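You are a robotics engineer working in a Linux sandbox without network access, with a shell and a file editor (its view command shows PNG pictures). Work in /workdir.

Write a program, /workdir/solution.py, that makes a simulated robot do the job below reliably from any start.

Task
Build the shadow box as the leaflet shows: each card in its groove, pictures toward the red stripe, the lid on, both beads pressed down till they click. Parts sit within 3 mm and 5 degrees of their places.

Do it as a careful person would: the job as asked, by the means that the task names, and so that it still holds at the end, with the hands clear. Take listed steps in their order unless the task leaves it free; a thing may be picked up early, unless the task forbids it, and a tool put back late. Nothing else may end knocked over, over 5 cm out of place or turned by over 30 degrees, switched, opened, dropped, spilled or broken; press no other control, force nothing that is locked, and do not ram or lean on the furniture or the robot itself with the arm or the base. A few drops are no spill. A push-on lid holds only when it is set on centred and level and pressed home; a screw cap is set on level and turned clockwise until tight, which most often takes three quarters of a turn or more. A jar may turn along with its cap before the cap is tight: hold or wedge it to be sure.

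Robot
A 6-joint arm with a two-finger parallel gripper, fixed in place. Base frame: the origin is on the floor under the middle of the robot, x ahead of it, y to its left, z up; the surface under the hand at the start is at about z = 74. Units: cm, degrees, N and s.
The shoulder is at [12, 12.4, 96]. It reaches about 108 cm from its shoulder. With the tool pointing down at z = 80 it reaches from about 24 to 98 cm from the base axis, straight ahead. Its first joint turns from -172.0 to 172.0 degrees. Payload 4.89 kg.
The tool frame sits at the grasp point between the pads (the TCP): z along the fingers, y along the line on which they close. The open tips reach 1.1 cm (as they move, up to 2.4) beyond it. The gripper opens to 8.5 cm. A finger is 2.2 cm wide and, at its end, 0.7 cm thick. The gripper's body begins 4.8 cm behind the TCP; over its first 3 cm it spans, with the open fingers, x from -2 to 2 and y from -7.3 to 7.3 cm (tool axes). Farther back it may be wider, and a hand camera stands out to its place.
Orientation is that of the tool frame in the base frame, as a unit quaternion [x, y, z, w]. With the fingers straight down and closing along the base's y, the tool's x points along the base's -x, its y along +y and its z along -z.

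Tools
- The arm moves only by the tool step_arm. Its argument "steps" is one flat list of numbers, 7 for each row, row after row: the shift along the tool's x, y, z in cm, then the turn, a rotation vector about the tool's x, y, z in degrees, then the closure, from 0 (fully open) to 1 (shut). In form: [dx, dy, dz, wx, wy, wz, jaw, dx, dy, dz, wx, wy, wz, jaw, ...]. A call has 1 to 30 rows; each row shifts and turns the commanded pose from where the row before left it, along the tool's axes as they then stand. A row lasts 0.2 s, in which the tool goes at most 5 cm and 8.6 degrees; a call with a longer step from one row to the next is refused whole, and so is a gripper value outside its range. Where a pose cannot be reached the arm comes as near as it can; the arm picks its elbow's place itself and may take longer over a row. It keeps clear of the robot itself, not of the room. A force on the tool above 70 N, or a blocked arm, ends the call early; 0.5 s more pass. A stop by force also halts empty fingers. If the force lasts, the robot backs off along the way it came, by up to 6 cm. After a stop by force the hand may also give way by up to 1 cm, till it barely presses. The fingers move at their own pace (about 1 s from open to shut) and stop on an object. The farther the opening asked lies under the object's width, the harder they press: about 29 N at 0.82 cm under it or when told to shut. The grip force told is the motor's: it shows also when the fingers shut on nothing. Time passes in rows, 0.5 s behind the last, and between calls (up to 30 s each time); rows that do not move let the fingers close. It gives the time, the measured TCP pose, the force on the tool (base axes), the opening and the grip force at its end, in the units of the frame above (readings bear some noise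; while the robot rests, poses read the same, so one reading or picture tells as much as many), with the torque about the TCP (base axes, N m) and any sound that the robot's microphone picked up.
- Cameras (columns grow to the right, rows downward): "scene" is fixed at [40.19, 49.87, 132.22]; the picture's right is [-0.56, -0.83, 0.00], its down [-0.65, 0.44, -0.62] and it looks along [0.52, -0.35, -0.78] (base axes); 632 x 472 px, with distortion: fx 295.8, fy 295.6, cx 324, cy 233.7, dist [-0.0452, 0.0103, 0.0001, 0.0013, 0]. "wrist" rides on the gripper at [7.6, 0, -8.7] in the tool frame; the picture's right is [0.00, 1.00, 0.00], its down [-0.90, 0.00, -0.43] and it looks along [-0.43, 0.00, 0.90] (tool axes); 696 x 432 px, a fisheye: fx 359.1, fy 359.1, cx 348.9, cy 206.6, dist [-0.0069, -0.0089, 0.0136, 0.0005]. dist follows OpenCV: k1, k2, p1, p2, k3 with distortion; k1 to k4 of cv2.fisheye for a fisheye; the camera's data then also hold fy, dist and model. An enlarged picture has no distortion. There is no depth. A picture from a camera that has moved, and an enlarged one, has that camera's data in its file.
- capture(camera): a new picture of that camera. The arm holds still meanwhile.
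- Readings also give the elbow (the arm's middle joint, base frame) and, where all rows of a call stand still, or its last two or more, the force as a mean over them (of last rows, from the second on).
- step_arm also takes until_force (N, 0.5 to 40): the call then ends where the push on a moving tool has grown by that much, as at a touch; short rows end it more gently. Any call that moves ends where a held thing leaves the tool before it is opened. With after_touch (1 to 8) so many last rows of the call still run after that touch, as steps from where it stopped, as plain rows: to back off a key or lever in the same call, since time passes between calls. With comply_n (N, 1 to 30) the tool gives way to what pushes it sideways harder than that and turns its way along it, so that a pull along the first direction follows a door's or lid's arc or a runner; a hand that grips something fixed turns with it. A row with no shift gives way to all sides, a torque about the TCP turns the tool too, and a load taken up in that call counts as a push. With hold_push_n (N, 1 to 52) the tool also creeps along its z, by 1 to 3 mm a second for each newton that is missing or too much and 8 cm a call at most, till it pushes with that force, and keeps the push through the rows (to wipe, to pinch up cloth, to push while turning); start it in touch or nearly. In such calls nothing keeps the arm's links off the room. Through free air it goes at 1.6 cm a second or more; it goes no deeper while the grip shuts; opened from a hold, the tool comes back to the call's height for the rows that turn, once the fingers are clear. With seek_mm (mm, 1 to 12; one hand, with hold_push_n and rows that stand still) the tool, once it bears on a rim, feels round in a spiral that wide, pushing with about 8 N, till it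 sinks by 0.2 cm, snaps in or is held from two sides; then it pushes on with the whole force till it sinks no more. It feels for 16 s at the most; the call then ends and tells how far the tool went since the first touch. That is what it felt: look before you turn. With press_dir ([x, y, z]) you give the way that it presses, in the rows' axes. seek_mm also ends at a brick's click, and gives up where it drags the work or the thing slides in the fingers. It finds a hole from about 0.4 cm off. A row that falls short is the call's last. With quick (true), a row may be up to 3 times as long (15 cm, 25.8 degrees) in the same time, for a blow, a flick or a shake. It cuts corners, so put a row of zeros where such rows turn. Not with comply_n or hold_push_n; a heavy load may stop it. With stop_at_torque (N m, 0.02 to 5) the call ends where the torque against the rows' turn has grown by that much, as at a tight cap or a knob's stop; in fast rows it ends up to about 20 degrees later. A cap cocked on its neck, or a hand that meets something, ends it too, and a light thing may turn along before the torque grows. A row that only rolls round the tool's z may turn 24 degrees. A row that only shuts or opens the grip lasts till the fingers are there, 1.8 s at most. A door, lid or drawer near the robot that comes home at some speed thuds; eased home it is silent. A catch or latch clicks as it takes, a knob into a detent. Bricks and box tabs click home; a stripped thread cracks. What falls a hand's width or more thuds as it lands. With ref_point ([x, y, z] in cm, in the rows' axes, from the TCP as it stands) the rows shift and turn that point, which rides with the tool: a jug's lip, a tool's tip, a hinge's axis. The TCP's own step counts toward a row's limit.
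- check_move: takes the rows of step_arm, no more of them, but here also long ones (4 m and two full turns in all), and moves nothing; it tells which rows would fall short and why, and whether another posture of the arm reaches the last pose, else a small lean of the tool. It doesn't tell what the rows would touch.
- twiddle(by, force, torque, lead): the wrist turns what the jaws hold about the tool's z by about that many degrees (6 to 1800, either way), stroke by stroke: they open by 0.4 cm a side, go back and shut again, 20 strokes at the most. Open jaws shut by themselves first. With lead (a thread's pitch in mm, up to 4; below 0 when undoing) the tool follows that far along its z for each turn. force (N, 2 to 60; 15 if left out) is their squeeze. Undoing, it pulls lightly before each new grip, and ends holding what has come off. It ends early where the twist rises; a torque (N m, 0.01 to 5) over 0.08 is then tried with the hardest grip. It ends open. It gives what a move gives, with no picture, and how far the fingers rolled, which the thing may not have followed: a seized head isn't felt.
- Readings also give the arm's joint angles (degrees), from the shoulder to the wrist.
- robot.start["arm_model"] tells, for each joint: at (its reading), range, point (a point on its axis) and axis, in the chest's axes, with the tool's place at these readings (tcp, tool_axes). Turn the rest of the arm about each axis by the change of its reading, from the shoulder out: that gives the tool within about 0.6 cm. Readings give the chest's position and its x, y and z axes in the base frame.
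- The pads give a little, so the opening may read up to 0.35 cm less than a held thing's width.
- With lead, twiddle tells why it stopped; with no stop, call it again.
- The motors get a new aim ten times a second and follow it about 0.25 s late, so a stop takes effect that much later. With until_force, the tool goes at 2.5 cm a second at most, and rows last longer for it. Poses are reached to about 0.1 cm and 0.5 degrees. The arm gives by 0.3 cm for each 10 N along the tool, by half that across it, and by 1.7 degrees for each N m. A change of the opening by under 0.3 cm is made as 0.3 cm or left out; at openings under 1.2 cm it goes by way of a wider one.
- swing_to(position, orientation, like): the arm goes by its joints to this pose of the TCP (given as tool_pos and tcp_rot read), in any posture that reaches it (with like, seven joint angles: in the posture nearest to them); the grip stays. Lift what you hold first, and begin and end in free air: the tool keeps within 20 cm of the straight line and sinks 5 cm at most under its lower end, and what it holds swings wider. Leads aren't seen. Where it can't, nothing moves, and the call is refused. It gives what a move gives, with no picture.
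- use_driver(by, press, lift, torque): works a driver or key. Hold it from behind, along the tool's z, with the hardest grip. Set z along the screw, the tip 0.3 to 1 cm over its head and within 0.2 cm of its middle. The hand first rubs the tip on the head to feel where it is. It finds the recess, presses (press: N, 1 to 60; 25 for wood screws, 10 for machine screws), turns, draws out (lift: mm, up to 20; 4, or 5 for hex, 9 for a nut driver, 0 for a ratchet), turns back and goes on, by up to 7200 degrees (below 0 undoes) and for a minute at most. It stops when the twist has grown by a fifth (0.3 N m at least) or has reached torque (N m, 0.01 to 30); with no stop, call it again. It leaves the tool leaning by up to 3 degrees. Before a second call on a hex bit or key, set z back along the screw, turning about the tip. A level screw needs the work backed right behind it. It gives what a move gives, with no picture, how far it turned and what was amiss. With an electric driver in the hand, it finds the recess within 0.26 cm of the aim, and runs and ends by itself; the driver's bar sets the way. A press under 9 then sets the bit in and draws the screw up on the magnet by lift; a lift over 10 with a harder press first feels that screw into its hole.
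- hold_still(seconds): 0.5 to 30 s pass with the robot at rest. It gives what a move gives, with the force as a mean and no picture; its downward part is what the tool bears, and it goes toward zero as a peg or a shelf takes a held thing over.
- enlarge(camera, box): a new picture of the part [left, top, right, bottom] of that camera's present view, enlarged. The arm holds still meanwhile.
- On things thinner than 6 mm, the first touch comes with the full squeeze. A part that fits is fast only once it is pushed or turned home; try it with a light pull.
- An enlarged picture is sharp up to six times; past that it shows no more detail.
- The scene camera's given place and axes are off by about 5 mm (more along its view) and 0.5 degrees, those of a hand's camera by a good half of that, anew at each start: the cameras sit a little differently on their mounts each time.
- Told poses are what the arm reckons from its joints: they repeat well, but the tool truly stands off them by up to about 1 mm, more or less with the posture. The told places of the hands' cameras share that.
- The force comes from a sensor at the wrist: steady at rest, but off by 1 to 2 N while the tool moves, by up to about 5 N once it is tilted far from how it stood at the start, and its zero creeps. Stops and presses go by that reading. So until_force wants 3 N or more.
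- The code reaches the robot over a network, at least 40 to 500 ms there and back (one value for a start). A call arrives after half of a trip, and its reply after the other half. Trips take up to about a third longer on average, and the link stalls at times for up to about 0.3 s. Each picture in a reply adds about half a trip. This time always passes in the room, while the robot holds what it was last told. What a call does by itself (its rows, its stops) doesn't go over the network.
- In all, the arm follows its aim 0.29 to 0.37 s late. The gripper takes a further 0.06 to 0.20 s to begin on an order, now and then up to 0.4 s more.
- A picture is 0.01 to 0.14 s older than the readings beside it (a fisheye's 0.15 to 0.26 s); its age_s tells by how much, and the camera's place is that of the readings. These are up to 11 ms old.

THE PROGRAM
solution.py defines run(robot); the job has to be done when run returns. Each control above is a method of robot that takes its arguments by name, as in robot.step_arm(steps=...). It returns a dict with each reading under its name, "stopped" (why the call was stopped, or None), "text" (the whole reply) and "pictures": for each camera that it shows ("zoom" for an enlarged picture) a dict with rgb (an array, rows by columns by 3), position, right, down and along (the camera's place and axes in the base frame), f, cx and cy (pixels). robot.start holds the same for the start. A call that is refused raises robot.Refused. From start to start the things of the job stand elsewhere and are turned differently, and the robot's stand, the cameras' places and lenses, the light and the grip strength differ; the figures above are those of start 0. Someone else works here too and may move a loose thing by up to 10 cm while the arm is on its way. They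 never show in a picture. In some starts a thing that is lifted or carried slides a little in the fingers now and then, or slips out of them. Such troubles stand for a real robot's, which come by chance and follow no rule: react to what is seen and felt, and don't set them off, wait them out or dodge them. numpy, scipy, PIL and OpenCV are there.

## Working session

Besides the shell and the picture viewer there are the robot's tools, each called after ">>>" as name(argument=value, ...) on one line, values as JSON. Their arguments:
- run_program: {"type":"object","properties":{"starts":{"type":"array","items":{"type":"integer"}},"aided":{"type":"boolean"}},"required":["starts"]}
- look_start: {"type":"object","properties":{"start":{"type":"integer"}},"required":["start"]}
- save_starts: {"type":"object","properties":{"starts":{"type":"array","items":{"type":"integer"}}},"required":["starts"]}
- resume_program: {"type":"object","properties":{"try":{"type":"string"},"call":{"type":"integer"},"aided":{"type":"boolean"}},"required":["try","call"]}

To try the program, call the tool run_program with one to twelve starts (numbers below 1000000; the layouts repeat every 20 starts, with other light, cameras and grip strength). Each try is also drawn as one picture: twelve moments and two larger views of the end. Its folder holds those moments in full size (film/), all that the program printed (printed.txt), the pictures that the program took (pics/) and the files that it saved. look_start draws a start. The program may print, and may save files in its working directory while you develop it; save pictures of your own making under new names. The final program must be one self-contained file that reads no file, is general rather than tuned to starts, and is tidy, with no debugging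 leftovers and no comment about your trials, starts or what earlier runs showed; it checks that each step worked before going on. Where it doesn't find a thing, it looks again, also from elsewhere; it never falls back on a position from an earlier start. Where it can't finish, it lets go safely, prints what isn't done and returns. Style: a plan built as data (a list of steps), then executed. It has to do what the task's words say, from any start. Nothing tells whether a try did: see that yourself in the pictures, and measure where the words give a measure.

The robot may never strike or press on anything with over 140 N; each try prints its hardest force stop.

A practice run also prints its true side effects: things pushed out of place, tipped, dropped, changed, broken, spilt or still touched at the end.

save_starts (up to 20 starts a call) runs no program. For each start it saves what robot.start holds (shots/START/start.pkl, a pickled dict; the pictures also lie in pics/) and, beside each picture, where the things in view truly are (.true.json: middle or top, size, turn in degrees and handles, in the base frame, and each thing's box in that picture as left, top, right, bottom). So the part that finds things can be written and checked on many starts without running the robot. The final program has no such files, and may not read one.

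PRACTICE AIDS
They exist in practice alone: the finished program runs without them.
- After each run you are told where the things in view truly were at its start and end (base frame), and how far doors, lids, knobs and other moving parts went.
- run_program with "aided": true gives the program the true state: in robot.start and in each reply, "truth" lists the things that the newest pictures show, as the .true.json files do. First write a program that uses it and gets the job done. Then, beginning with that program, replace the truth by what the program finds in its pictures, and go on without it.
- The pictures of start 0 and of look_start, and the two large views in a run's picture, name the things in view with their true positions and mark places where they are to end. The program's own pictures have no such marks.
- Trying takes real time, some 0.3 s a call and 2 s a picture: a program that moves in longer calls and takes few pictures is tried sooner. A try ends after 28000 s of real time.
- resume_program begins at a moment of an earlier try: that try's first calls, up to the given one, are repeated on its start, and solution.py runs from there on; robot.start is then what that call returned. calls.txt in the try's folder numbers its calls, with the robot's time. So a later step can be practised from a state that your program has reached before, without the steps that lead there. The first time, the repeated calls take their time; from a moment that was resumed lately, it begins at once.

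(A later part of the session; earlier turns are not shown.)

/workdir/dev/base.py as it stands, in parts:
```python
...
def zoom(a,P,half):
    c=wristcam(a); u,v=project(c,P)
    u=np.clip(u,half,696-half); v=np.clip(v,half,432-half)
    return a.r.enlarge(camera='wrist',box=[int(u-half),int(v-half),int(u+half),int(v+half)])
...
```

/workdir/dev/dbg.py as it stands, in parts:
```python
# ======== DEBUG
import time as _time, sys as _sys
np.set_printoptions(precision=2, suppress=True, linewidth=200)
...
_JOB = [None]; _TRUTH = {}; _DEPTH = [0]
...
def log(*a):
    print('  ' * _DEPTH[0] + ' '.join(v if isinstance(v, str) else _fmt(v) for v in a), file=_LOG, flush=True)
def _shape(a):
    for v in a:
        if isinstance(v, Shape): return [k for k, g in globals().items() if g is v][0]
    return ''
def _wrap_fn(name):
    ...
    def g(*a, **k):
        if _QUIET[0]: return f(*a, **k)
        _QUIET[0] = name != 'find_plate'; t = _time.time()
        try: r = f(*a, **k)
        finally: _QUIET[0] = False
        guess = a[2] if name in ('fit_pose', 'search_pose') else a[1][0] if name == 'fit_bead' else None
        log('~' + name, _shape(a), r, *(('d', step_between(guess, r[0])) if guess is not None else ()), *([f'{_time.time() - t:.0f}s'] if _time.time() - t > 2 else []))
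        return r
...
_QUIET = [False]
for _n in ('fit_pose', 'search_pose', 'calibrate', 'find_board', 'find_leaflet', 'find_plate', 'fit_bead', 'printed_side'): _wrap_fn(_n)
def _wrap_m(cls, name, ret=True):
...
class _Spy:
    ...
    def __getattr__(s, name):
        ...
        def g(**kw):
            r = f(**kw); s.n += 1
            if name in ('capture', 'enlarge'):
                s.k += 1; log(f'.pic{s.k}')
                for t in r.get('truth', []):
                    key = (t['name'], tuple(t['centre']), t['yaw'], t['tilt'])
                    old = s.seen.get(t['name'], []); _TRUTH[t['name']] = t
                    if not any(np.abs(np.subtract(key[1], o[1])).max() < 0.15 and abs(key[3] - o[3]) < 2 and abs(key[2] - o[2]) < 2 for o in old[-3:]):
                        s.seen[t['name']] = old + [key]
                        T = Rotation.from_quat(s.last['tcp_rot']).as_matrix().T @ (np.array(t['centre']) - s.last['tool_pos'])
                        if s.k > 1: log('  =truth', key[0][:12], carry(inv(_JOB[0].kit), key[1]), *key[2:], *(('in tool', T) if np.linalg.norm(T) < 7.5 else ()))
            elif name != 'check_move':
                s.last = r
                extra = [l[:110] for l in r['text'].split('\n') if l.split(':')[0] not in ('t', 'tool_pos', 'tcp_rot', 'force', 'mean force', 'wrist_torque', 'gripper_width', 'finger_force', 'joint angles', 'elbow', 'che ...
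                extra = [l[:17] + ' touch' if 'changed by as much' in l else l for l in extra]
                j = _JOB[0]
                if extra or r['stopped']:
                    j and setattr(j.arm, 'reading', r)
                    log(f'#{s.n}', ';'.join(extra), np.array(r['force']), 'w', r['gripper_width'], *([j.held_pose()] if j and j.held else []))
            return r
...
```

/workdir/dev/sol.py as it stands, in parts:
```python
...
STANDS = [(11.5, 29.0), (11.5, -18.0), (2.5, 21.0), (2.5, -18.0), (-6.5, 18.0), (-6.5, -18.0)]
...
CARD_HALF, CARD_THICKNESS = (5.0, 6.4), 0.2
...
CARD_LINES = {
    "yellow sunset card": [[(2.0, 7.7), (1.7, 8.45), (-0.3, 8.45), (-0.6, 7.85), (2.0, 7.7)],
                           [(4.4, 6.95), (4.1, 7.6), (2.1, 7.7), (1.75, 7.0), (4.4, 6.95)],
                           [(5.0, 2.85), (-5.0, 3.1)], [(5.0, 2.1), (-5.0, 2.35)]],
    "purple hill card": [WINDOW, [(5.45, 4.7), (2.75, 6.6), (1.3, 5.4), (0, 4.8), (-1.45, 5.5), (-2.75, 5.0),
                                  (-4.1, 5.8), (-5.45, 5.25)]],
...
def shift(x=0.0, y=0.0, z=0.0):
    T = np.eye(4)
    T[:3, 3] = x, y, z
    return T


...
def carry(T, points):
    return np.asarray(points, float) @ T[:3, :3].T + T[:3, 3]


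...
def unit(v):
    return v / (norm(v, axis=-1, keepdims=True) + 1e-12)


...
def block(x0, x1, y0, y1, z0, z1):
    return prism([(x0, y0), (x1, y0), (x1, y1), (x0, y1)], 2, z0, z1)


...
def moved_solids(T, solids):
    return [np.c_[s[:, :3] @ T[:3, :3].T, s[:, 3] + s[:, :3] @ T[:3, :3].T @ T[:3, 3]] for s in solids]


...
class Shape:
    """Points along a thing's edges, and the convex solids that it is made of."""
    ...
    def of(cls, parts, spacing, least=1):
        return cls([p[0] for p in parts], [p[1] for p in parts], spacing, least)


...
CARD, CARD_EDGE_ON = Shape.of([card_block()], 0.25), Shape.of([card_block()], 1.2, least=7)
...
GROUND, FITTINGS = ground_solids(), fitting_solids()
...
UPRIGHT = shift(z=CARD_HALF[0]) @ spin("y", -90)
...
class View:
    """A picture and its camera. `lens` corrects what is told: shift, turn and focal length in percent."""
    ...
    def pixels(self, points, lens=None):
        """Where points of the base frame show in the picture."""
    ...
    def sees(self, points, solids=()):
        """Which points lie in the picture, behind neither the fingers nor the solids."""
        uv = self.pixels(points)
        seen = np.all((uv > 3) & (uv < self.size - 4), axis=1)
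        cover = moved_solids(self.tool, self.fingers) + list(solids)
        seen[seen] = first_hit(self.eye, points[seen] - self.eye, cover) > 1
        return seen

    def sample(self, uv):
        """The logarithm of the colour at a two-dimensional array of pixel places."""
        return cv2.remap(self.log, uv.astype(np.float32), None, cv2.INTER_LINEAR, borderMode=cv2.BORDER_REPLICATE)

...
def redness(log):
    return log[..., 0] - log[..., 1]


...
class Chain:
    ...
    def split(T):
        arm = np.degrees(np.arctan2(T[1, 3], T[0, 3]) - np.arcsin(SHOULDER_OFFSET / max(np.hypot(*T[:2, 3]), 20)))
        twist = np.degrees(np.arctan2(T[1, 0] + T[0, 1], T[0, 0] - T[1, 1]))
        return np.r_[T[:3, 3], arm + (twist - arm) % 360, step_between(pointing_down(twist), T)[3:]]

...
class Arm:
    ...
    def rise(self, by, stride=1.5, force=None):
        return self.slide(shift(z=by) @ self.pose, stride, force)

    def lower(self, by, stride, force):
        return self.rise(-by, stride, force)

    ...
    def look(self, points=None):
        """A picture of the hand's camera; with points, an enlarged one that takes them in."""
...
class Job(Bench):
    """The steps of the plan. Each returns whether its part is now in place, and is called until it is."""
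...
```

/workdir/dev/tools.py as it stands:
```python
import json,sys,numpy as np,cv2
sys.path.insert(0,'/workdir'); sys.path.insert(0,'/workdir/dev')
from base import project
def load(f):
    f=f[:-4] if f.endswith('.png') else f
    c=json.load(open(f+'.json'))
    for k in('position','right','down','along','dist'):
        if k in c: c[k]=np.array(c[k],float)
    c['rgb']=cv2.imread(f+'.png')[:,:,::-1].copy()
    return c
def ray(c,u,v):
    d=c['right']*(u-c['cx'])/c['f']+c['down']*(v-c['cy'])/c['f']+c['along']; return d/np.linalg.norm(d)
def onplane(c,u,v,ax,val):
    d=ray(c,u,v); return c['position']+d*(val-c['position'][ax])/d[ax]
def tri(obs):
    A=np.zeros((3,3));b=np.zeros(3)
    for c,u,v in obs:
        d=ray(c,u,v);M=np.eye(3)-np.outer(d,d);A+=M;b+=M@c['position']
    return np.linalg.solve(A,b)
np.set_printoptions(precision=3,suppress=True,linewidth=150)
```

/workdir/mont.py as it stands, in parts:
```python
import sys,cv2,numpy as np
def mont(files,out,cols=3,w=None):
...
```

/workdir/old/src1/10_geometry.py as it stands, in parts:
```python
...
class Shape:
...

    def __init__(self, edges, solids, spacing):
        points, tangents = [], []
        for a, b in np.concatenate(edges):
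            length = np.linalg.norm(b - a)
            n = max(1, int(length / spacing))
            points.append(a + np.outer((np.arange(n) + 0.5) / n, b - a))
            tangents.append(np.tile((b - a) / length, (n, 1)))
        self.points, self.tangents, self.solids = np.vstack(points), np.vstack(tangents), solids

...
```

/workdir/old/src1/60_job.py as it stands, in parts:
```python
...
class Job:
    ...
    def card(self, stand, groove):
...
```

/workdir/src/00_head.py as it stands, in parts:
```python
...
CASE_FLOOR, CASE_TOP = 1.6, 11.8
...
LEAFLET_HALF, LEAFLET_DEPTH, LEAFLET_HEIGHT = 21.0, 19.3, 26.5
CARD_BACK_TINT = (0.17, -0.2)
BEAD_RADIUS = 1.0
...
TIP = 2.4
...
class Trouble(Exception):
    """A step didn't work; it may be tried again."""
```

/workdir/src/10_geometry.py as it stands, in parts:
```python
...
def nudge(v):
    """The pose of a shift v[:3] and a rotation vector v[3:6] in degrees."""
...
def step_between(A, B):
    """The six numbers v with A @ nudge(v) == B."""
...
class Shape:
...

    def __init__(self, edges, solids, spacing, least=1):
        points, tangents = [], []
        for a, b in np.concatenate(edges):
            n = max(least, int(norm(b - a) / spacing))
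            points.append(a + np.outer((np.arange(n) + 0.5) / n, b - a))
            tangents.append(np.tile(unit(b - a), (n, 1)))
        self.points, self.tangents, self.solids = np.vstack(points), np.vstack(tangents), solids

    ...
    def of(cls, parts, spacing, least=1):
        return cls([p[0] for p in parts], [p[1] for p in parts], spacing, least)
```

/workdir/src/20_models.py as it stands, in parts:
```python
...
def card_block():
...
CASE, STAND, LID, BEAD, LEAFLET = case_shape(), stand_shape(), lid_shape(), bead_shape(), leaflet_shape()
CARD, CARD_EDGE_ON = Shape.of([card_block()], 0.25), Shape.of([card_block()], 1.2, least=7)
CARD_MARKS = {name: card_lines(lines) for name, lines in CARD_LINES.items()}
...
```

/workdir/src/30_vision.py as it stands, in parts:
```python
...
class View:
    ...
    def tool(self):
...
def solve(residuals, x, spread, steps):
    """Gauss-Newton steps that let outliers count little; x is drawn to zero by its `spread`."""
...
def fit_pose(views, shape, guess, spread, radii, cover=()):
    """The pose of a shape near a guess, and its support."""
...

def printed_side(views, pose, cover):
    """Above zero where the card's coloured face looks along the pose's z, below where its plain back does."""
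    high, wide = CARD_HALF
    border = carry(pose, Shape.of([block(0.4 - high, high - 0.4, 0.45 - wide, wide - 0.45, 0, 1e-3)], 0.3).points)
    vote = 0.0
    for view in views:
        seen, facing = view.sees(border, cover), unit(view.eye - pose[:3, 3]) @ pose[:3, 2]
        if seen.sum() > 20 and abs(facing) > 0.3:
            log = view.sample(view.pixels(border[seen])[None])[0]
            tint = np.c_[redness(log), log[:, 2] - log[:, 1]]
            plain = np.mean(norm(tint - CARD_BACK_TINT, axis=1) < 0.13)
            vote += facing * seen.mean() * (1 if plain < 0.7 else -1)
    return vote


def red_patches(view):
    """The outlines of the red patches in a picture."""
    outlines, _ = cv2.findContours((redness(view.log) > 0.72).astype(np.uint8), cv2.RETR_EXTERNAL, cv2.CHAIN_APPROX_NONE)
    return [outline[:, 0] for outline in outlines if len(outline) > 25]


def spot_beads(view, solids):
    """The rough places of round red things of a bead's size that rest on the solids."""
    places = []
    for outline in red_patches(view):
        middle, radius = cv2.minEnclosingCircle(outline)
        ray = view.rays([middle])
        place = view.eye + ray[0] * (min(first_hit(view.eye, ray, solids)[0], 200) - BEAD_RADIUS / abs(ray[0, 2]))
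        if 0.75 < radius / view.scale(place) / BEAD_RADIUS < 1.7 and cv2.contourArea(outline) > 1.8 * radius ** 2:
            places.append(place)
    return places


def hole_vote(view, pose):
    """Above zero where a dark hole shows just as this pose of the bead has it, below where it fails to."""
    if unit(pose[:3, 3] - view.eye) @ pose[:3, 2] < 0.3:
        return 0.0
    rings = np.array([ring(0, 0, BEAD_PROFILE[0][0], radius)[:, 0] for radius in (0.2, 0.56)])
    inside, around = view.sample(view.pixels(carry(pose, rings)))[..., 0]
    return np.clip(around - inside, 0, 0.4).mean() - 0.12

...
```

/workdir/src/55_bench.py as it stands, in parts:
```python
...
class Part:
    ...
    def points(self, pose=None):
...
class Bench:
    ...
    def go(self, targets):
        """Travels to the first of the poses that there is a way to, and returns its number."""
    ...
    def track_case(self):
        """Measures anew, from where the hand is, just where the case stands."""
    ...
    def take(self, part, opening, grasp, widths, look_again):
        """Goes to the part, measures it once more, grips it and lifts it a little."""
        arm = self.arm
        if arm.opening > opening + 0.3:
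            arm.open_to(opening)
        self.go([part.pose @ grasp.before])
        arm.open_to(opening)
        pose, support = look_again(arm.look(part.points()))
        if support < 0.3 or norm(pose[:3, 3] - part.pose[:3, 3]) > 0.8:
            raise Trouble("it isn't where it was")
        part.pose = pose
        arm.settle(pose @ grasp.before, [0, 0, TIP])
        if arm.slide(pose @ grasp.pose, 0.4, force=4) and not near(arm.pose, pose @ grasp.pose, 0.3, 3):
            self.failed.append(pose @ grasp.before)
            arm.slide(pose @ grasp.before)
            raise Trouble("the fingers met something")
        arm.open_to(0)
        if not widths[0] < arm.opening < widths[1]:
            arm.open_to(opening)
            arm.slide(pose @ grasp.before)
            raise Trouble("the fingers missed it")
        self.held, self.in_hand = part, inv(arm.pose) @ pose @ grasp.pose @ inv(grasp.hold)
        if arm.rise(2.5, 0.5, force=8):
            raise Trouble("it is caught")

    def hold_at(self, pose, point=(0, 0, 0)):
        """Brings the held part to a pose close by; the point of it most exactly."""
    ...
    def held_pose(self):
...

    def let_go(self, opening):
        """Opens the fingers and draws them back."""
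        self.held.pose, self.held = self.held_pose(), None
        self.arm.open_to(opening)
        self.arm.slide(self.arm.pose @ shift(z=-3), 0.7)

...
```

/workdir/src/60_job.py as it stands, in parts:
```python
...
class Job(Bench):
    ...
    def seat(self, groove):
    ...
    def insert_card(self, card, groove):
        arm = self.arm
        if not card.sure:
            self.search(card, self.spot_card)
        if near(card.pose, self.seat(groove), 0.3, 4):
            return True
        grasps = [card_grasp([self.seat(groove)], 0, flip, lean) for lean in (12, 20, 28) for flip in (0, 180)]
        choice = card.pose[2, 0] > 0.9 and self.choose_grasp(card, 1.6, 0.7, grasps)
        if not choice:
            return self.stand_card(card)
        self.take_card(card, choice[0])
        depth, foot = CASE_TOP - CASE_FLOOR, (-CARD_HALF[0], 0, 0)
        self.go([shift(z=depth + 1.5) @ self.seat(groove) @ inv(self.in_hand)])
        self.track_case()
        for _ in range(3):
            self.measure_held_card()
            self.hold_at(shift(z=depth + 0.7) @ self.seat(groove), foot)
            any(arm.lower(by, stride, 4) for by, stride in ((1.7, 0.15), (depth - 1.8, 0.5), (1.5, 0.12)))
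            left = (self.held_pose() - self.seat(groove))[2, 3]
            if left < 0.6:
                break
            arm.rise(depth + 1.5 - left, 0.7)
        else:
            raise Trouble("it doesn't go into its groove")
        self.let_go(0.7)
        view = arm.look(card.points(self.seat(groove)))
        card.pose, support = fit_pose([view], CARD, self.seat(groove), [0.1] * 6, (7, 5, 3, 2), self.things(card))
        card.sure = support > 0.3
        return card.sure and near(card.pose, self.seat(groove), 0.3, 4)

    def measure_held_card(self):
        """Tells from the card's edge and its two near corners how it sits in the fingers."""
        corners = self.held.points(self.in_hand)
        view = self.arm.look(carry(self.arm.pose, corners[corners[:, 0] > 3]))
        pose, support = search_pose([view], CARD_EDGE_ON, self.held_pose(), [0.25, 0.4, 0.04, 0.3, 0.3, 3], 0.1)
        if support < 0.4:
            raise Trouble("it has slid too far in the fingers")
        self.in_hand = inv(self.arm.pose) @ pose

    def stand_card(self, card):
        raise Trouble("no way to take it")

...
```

View /tmp/m.png

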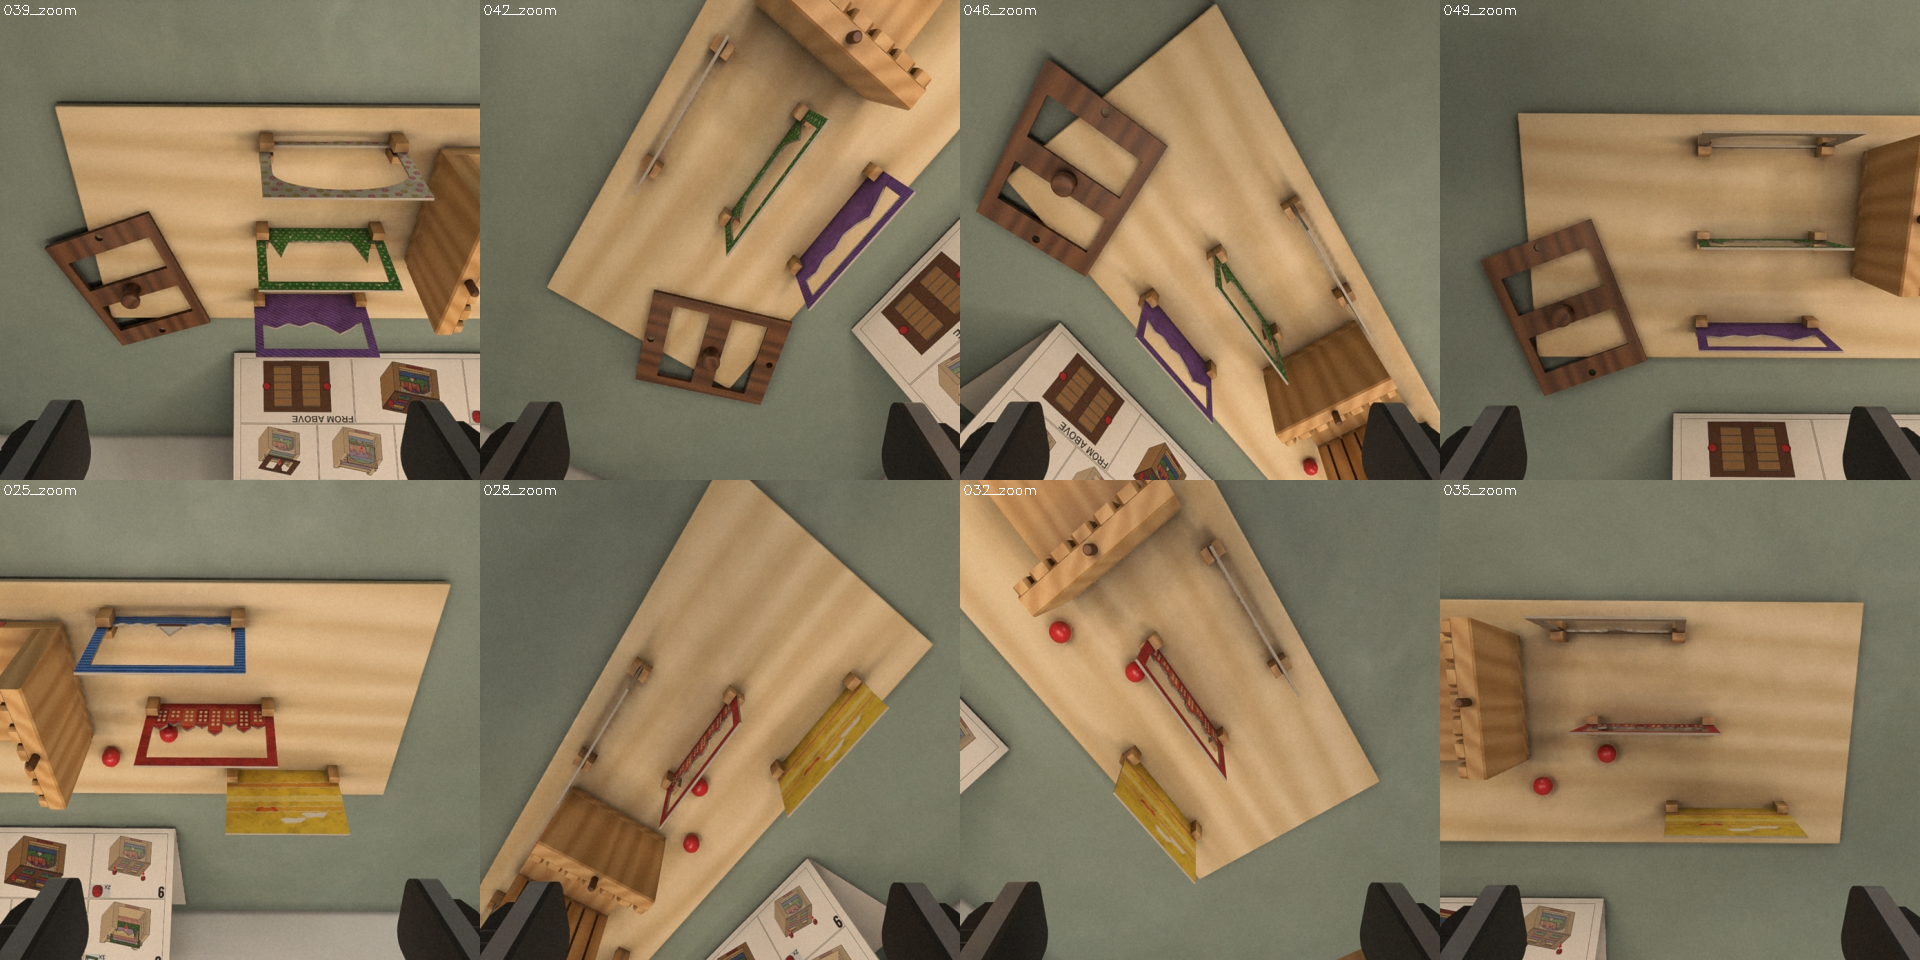

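```bash
cd /workdir && python - <<'E'
s=open('dev/dbg.py').read()
s=s.replace("""                s.k += 1; log(f'.pic{s.k}')
""","""                s.k += 1; log(f'.pic{s.k}'); j = _JOB[0]
                _STATE.append(dict(kit=j.kit, lens=j.arm.lens, opening=j.arm.opening, tool=j.arm.pose, in_hand=j.in_hand, held=[k for k, p in j.parts.items() if p is j.held], poses={k: p.pose for k, p in j.parts.items()}, truth=r.get('truth')))
                _pickle.dump(_STATE, open('state.pkl', 'wb'))
""").replace("import time as _time, sys as _sys","import time as _time, sys as _sys, pickle as _pickle\n_STATE = []")
open('dev/dbg.py','w').write(s)
E
cat > dev/replay.py <<'E'
from tools import load
from sol import *
import glob,pickle,time,json
np.set_printoptions(precision=2,suppress=True,linewidth=180)
class Run:
    def __init__(s,name):
        s.dir=f'/workdir/runs/{name}'; s.files=[f for f in sorted(glob.glob(s.dir+'/pics/*.png'),key=lambda f:int(f.split('/')[-1].split('_')[0])) if '/000_' not in f]
        s.state=pickle.load(open(s.dir+'/state.pkl','rb'))
        if len(s.files)!=len(s.state): print('count mismatch',len(s.files),len(s.state))
    def view(s,k):
        st=s.state[k-1]; f=s.files[k-1]
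        return View(load(f)) if 'scene' in f else View(load(f),st['opening'],st['lens'])
    def job(s,k):
        st=s.state[k-1]; start=pickle.load(open('/workdir/shots/%d/start.pkl'%(int(s.dir.split('start')[-1])%20),'rb'))
        class R: pass
        r=R(); r.start=start; j=Job(r); j.kit=st['kit']; j.arm.lens=st['lens']; j.in_hand=st['in_hand']
        j.arm.reading=dict(start,tool_pos=st['tool'][:3,3],tcp_rot=Rotation.from_matrix(st['tool'][:3,:3]).as_quat(),gripper_width=st['opening'])
        for n,p in st['poses'].items(): j.parts[n].pose=p
        j.held=j.parts[st['held'][0]] if st['held'] else None
        return j
def draw(view,items,scale=1):
    im=cv2.resize(view.picture['rgb'][:,:,::-1].copy(),None,fx=scale,fy=scale,interpolation=cv2.INTER_CUBIC)
    for (shape,pose),col in zip(items,[(0,255,0),(255,0,255),(255,255,0),(0,255,255)]*5):
        p=carry(pose,shape.points); p=p[view.sees(p,moved_solids(pose,shape.solids))]
        for u in (view.pixels(p)+.5)*scale-.5: cv2.circle(im,tuple((u*16).round().astype(int)),12,col,-1,cv2.LINE_AA,4)
    return im
E
cd dev; head -12 ../runs/010_start12/log.txt | cut -c1-200; cat t_rect.py | head -30
```

```text
   [4] PIC 1 capture wrist w 0.0
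   [7] PIC 2 enlarge [215   0 478 262] w 0.0
      truth shadow box leaflet (92.5, -6.8, 87.3) -91.0 0
   [10] PIC 3 enlarge [218   0 482 263] w 0.0
   [13] PIC 4 enlarge [226   0 472 246] w 0.0
   [16] PIC 5 enlarge [225   0 472 246] w 0.0
cal [-0.058  0.079  0.599  0.09   0.461 -0.321 -0.061  0.171  0.277 -0.281  0.421] [0.873 0.871 0.676 0.69 ] [0.881 0.888 0.678 0.685]
KIT [[0.9999912695822937, -0.004178607130146508, -1.2824190472170907e-06, 64.97201189221174], [0.004178607136141117, 0.9999912695720085, 4.707923536810913e-06, -2.0814155232269593], [1.262735288290831
   [19] PIC 6 enlarge [259  54 438 234] w 0.0
   [22] PIC 7 enlarge [256  52 435 232] w 0.0
   [25] PIC 8 enlarge [257  54 436 233] w 0.0
   [28] PIC 9 enlarge [258  56 437 235] w 0.0
from tools import *
from sol import *
import glob
from mont import mont
run='runs/010_start12'
l=[x for x in open(run+'/log.txt') if x.startswith('KIT')][0]
i=l.index(']] ')+2; K=np.array(eval(l[4:i])); lens=np.array(eval(l[i:]))
fs=sorted(glob.glob(run+'/pics/*zoom.png'))
ims=[]
S=40
for k,(u,v) in enumerate(STANDS):
    w=View(load(fs[4+k]),None,lens)
    yy,zz=np.meshgrid(np.arange(7,-7,-1/S),np.arange(10.5,-0.5,-1/S))
    P=carry(K@shift(u-0.1,v),np.dstack([0*yy,yy,zz]))
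    im=cv2.remap(w.picture['rgb'][:,:,::-1],w.pixels(P).astype(np.float32),None,cv2.INTER_CUBIC)
    for y in range(-6,7):
        for z in range(0,11): cv2.circle(im,(int((7-y)*S),int((10.5-z)*S)),2 if y and z!=5 else 3,(255,255,0),-1)
    ims.append(im)
mont(ims,'pics/m.png',3)
cs=[load(f) for f in fs[-4:]]
for c,pts,z in((cs[1],[(300,470),(305,290),(385,290),(390,470),(275,480),(395,480),(460,480),(410,480)],2.4),):
    pass
mont([c['rgb'][:,:,::-1] for c in cs[:3]],'pics/m2.png',3,520)
import pickle; pickle.dump((K,lens,fs),open('/tmp/k.pkl','wb'))
```

```bash
cd /workdir/dev && cat > t_side.py <<'E'
from replay import *
from mont import mont
run='../runs/010_start12'
l=[x for x in open(run+'/log.txt') if x.startswith('KIT')][0]
i=l.index(']] ')+2; K=np.array(eval(l[4:i])); lens=np.array(eval(l[i:]))
fs=sorted(glob.glob(run+'/pics/*zoom.png'))
high, wide = CARD_HALF
B=Shape.of([block(0.4 - high, high - 0.4, 0.45 - wide, wide - 0.45, 0, 1e-3)], 0.1).points
for f in fs[4:12]:
    w=View(load(f),None,lens)
    for k,st in enumerate(STANDS):
        pose=K@shift(*st)@UPRIGHT
        b=carry(pose,B); cov=moved_solids(K,FITTINGS)+[moved_solids(K@shift(*s)@UPRIGHT,CARD.solids)[0] for s in STANDS if s!=st]
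        seen=w.sees(b,cov); facing=unit(w.eye-pose[:3,3])@pose[:3,2]
        if seen.mean()>0.4 and abs(facing)>.2:
            log=w.sample(w.pixels(b[seen])[None])[0]; tint=np.c_[redness(log),log[:,2]-log[:,1]]
            print(f[-12:],list(CARD_LINES)[k][:6],'facing %.2f seen %.2f'%(facing,seen.mean()),'med',np.median(tint,0),'red pct',np.percentile(tint[:,0],[5,25,75,95])-np.median(tint[:,0]),'G',np.median(log[:,1]).round(2))
mont(fs[9:12],'/tmp/m.png',3,520)
E
python t_side.py
```

```text
025_zoom.png yellow facing 0.64 seen 0.91 med [ 0.24 -0.9 ] red pct [-0.05 -0.02  0.04  0.08] G 4.87
029_zoom.png purple facing 0.63 seen 0.91 med [0.34 0.36] red pct [-0.07 -0.02  0.02  0.05] G 4.12
033_zoom.png red to facing 0.64 seen 0.91 med [ 0.91 -0.17] red pct [-0.14 -0.04  0.03  0.07] G 3.9
037_zoom.png green  facing 0.64 seen 0.91 med [-0.3  -0.59] red pct [-0.13 -0.08  0.11  0.36] G 4.47
041_zoom.png blue r facing 0.64 seen 0.91 med [-0.34  0.32] red pct [-0.08 -0.05  0.15  0.24] G 4.17
045_zoom.png cream  facing 0.64 seen 0.91 med [ 0.14 -0.19] red pct [-0.09 -0.08  0.03  0.25] G 4.76
049_zoom.png green  facing -0.50 seen 0.91 med [ 0.18 -0.23] red pct [-0.03 -0.02  0.01  0.05] G 4.54
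049_zoom.png cream  facing -0.65 seen 0.53 med [ 0.19 -0.3 ] red pct [-0.02 -0.01  0.01  0.08] G 4.46
053_zoom.png cream  facing -0.50 seen 0.91 med [ 0.17 -0.25] red pct [-0.02 -0.01  0.02  0.04] G 4.52
```

View /tmp/m.png

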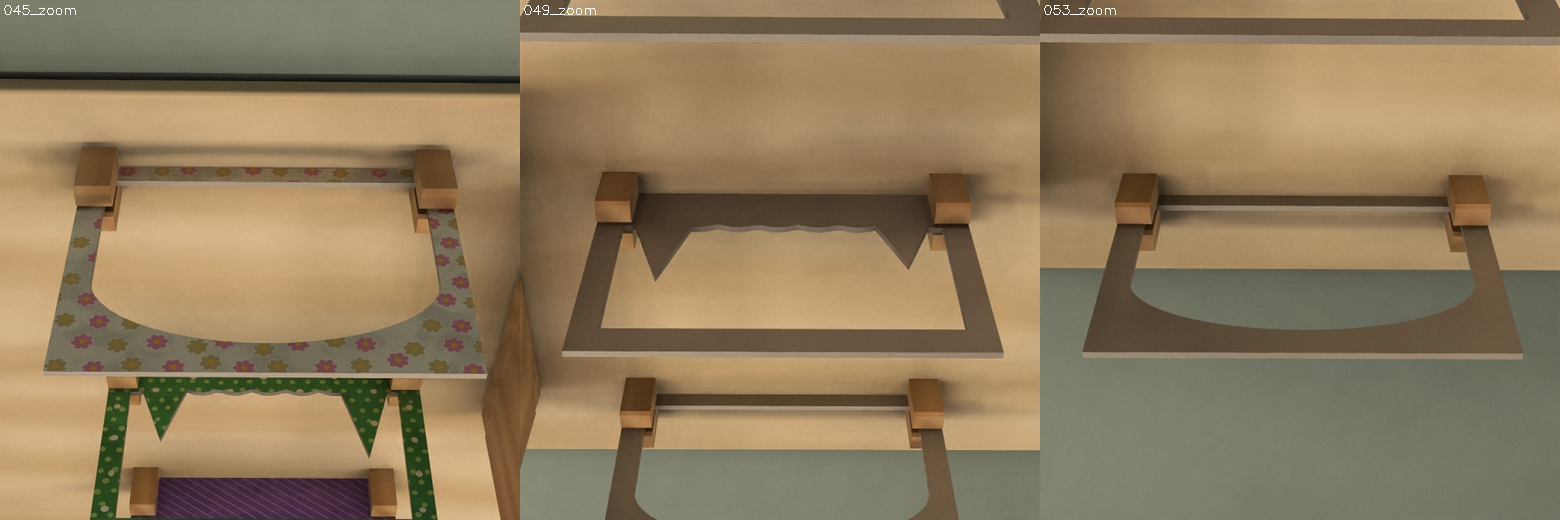

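```bash
cd /workdir && python - <<'E'
s=open('src/30_vision.py').read()
a=s.index('def printed_side'); b=s.index('def red_patches')
s=s[:a]+'''def printed_side(views, pose, cover):
    """Above zero where the card's coloured or patterned face looks along the pose's z, below where its back does."""
    high, wide = CARD_HALF
    border = carry(pose, Shape.of([block(0.4 - high, high - 0.45, 0.45 - wide, wide - 0.45, 0, 1e-3)], 0.6).points)
    vote = 0.0
    for view in views:
        seen, facing = view.sees(border, cover), unit(view.eye - pose[:3, 3]) @ pose[:3, 2]
        if seen.sum() > 20 and abs(facing) > 0.3:
            log = view.sample(view.pixels(border[seen])[None])[0]
            tint = np.c_[redness(log), log[:, 2] - log[:, 1]]
            coloured = norm(np.median(tint, axis=0) - CARD_BACK_TINT) > 0.35
            patterned = np.median(norm(np.diff(tint, axis=0), axis=1)) > 0.05
            vote += facing * seen.mean() * (1 if coloured or patterned else -1)
    return vote


def fit_held_card(view, guess):
    """The pose of a card in the fingers, or None. It shows as a strip whose sides give its plane.

    Two corners end the strip, and the nearest one may show as a change of shade.
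    """
    pose, support = fit_pose([view], CARD, guess, [1e-3, 1e-3, 0.05, 0.4, 0.4, 1e-3], (3, 3, 2))
    corners = np.array([*product((-1, 1), (-1, 1), [0])]) * (*CARD_HALF, 0)
    corners = corners[np.argsort(norm(carry(pose, corners) - view.eye, axis=1))[:3]]
    uv, scale, found = view.pixels(carry(pose, corners)), view.scale(carry(pose, corners)), []
    for i, outward in enumerate(unit(uv - uv[[1, 0, 0]])):
        offsets = np.arange(-1.1 * scale[i], 1.1 * scale[i], 0.25)
        across = np.outer(np.linspace(-0.04, 0.04, 5) * scale[i], outward[::-1] * (-1, 1))
        profile = view.sample(uv[i] + offsets[:, None, None] * outward + across).mean(1)
        steps = norm(profile[12:] - profile[:-12], axis=1)
        first = np.argmax(steps > (max(0.4 * steps.max(), 0.07) if i else 0.9 * steps.max()))
        at = first + steps[first:first + 12].argmax()
        if steps[at] > (0.07 if i else 0.05):
            found.append((i, uv[i] + offsets[at + 6] * outward, outward / scale[i]))
    if support < 0.2 or len(found) < 2:
        return None
    grip = view.tool @ shift(z=TIP - 0.7)

    def slid(x):
        return grip @ nudge([x[0], 0, x[1], 0, x[2], 0]) @ inv(grip) @ pose

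    def gaps(x):
        return np.array([(view.pixels(carry(slid(x), corners[i])) - place) @ outward for i, place, outward in found])

    x = np.zeros(3)
    for size in (0.5, 0.1, 0.015):
        x = solve(lambda x: gaps(x) / size, x, [0.3, 0.3, 1.0], 3)
    return slid(x)


'''+s[b:]
open('src/30_vision.py','w').write(s)
s=open('src/00_head.py').read().replace('CARD_BACK_TINT = (0.17, -0.2)','CARD_BACK_TINT = (0.18, -0.25)')
open('src/00_head.py','w').write(s)
s=open('src/20_models.py').read().replace('CARD, CARD_EDGE_ON = Shape.of([card_block()], 0.25), Shape.of([card_block()], 1.2, least=7)','CARD = Shape.of([card_block()], 0.25)')
open('src/20_models.py','w').write(s)
s=open('src/10_geometry.py').read().replace(', spacing, least=1):',', spacing):').replace('max(least,','max(1,').replace(', spacing, least)',', spacing)')
open('src/10_geometry.py','w').write(s)

s=open('src/60_job.py').read()
a=s.index('        depth, foot = CASE_TOP'); b=s.index('        self.let_go(0.7)')
s=s[:a]+'''        depth = CASE_TOP - CASE_FLOOR
        self.go([shift(z=depth + 1.5) @ self.seat(groove) @ inv(self.in_hand)])
        self.track_case()
        for _ in range(2):
            pose = fit_held_card(arm.look(card.points(self.held_pose())), self.held_pose())
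            if pose is None:
                raise Trouble("it has slid too far in the fingers")
            self.in_hand = inv(arm.pose) @ pose
            self.hold_at(shift(z=depth + 0.7) @ self.seat(groove), (-CARD_HALF[0], 0, 0))
            legs = ((depth - 1, 0.15), (0.8, 0.5), (-0.5, 0.12))
            any(self.sink(self.seat(groove), height, stride) for height, stride in legs)
            if self.height_over(self.seat(groove)) < 0.4:
                break
            arm.rise(depth + 1.5 - self.height_over(self.seat(groove)), 0.7)
        else:
            raise Trouble("it doesn't go into its groove")
'''+s[b:]
a=s.index('    def measure_held_card'); b=s.index('    def stand_card')
s=s[:a]+s[b:]
open('src/60_job.py','w').write(s)

s=open('src/55_bench.py').read()
s=s.replace('''    def let_go(self, opening):''','''    def height_over(self, goal):
        return (self.held_pose() - goal)[2, 3]

    def sink(self, goal, height, stride):
        """Lowers the held part to a height over the goal, also past a mere rub. Returns whether it met a stop."""
        for _ in range(4):
            before = self.height_over(goal)
            if not self.arm.lower(before - height, stride, 4):
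                return False
            if self.height_over(goal) < 0.15 or self.height_over(goal) > before - 0.15:
                break
        return True

    def let_go(self, opening):''')
s=s.replace("self.held, self.in_hand = part, inv(arm.pose) @ pose @ grasp.pose @ inv(grasp.hold)","self.held, self.in_hand = part, inv(grasp.hold)")
open('src/55_bench.py','w').write(s)
s=open('dev/dbg.py').read()
s=s.replace("'fit_bead', 'printed_side')","'fit_bead', 'printed_side', 'fit_held_card')").replace("""        log('~' + name, _shape(a), r,""","""        if name == 'fit_held_card' and r is not None: log('~held d(tool)', np.r_[a[0].tool[:3, :3].T @ (r - a[1])[:3, 3], a[0].tool[:3, :3].T @ a[1][:3, :3] @ step_between(a[1], r)[3:]], r); return r
        log('~' + name, _shape(a), r,""")
open('dev/dbg.py','w').write(s)
E
./build.sh dbg
```

```text
(no output)
```

>>> run_program(starts=[0,12], aided=true)

```text
start 0: the program ran to its end; ended at 957 s after 515 calls; force stops 0; side effects: none; picture: runs/013_start0/film.png
truly, at the start (base frame, cm): yellow sunset card middle [66.5, 57.0, 80.1], turned -90.0 degrees; purple hill card middle [66.5, 10.0, 80.1], turned -90.0 degrees; red town card middle [57.5, 49.0, 80.1], turned -90.0 degrees; green tree card middle [57.5, 10.0, 80.1], turned -90.0 degrees; blue river card middle [48.5, 46.0, 80.1], turned -90.0 degrees; cream arch card middle [48.5, 10.0, 80.1], turned -90.0 degrees; slotted lid middle [65.2, -10.3, 76.6], turned -160.0 degrees; red end bead middle [63.9, 37.5, 76.1], turned 68.0 degrees; red end bead middle [60.4, 44.4, 76.1], turned -79.0 degrees
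truly, at the end (base frame, cm): yellow sunset card middle [48.7, 27.6, 81.6], turned 4.0 degrees; purple hill card middle [48.9, 25.8, 81.6], turned 4.0 degrees; red town card middle [49.0, 23.8, 81.6], turned 4.0 degrees; green tree card middle [49.2, 22.0, 81.6], turned 4.0 degrees; blue river card middle [49.3, 20.1, 81.6], turned 4.0 degrees; cream arch card middle [49.5, 18.3, 81.6], turned 4.0 degrees; slotted lid middle [48.9, 22.9, 88.3], turned -176.0 degrees; red end bead middle [41.7, 22.4, 88.2], turned -14.0 degrees; red end bead middle [56.2, 23.5, 88.5], turned 10.0 degrees; grooved case middle [49.1, 22.9, 81.7], turned 4.0 degrees; shadow box project board middle [58.0, 28.0, 75.7], turned -90.0 degrees; shadow box leaflet middle [87.2, 22.3, 87.3], turned -90.0 degrees
lid: it slipped out of the fingers
second bead: the case isn't where it was
second bead: it is caught
second bead: the case isn't where it was
second bead: it slipped out of the fingers
second bead: it is caught
second bead: the case isn't where it was
second bead: it slipped out of the fingers

start 12: the program ran to its end; ended at 867 s after 355 calls; force stops 0; side effects: none; picture: runs/013_start12/film.png
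truly, at the start (base frame, cm): yellow sunset card middle [76.5, 27.0, 80.1], turned -90.0 degrees; purple hill card middle [76.5, -20.0, 80.1], turned -90.0 degrees; red town card middle [67.5, 19.0, 80.1], turned -90.0 degrees; green tree card middle [67.5, -20.0, 80.1], turned -90.0 degrees; blue river card middle [58.5, 16.0, 80.1], turned -90.0 degrees; cream arch card middle [58.5, -20.0, 80.1], turned -90.0 degrees; slotted lid middle [75.2, -43.1, 76.6], turned 135.0 degrees; red end bead middle [64.5, 30.0, 76.1], turned 45.0 degrees; red end bead middle [71.0, 10.4, 76.1], turned -65.0 degrees
truly, at the end (base frame, cm): yellow sunset card middle [69.7, -2.1, 81.7], turned -90.0 degrees; purple hill card middle [67.8, -2.0, 81.7], turned -90.0 degrees; red town card middle [65.9, -2.0, 81.7], turned -90.0 degrees; green tree card middle [64.0, -2.0, 81.7], turned -90.0 degrees; blue river card middle [62.1, -2.0, 81.7], turned -90.0 degrees; cream arch card middle [60.2, -2.0, 81.7], turned -90.0 degrees; slotted lid middle [75.2, -43.1, 76.6], turned 135.0 degrees; red end bead middle [64.5, 30.0, 76.1], turned 45.0 degrees; red end bead middle [71.0, 10.4, 76.1], turned -65.0 degrees; grooved case middle [65.0, -2.0, 81.8], turned -90.0 degrees; shadow box project board middle [68.0, -2.0, 75.7], turned -90.0 degrees; shadow box leaflet middle [92.5, -6.8, 87.3], turned -91.0 degrees
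green tree card: it doesn't go into its groove
lid: there is no way to take it
lid: there is no way to take it
lid: there is no way to take it
lid: there is no way to take it
lid: there is no way to take it
lid: there is no way to take it
lid: there is no way to take it
lid: there is no way to take it
```

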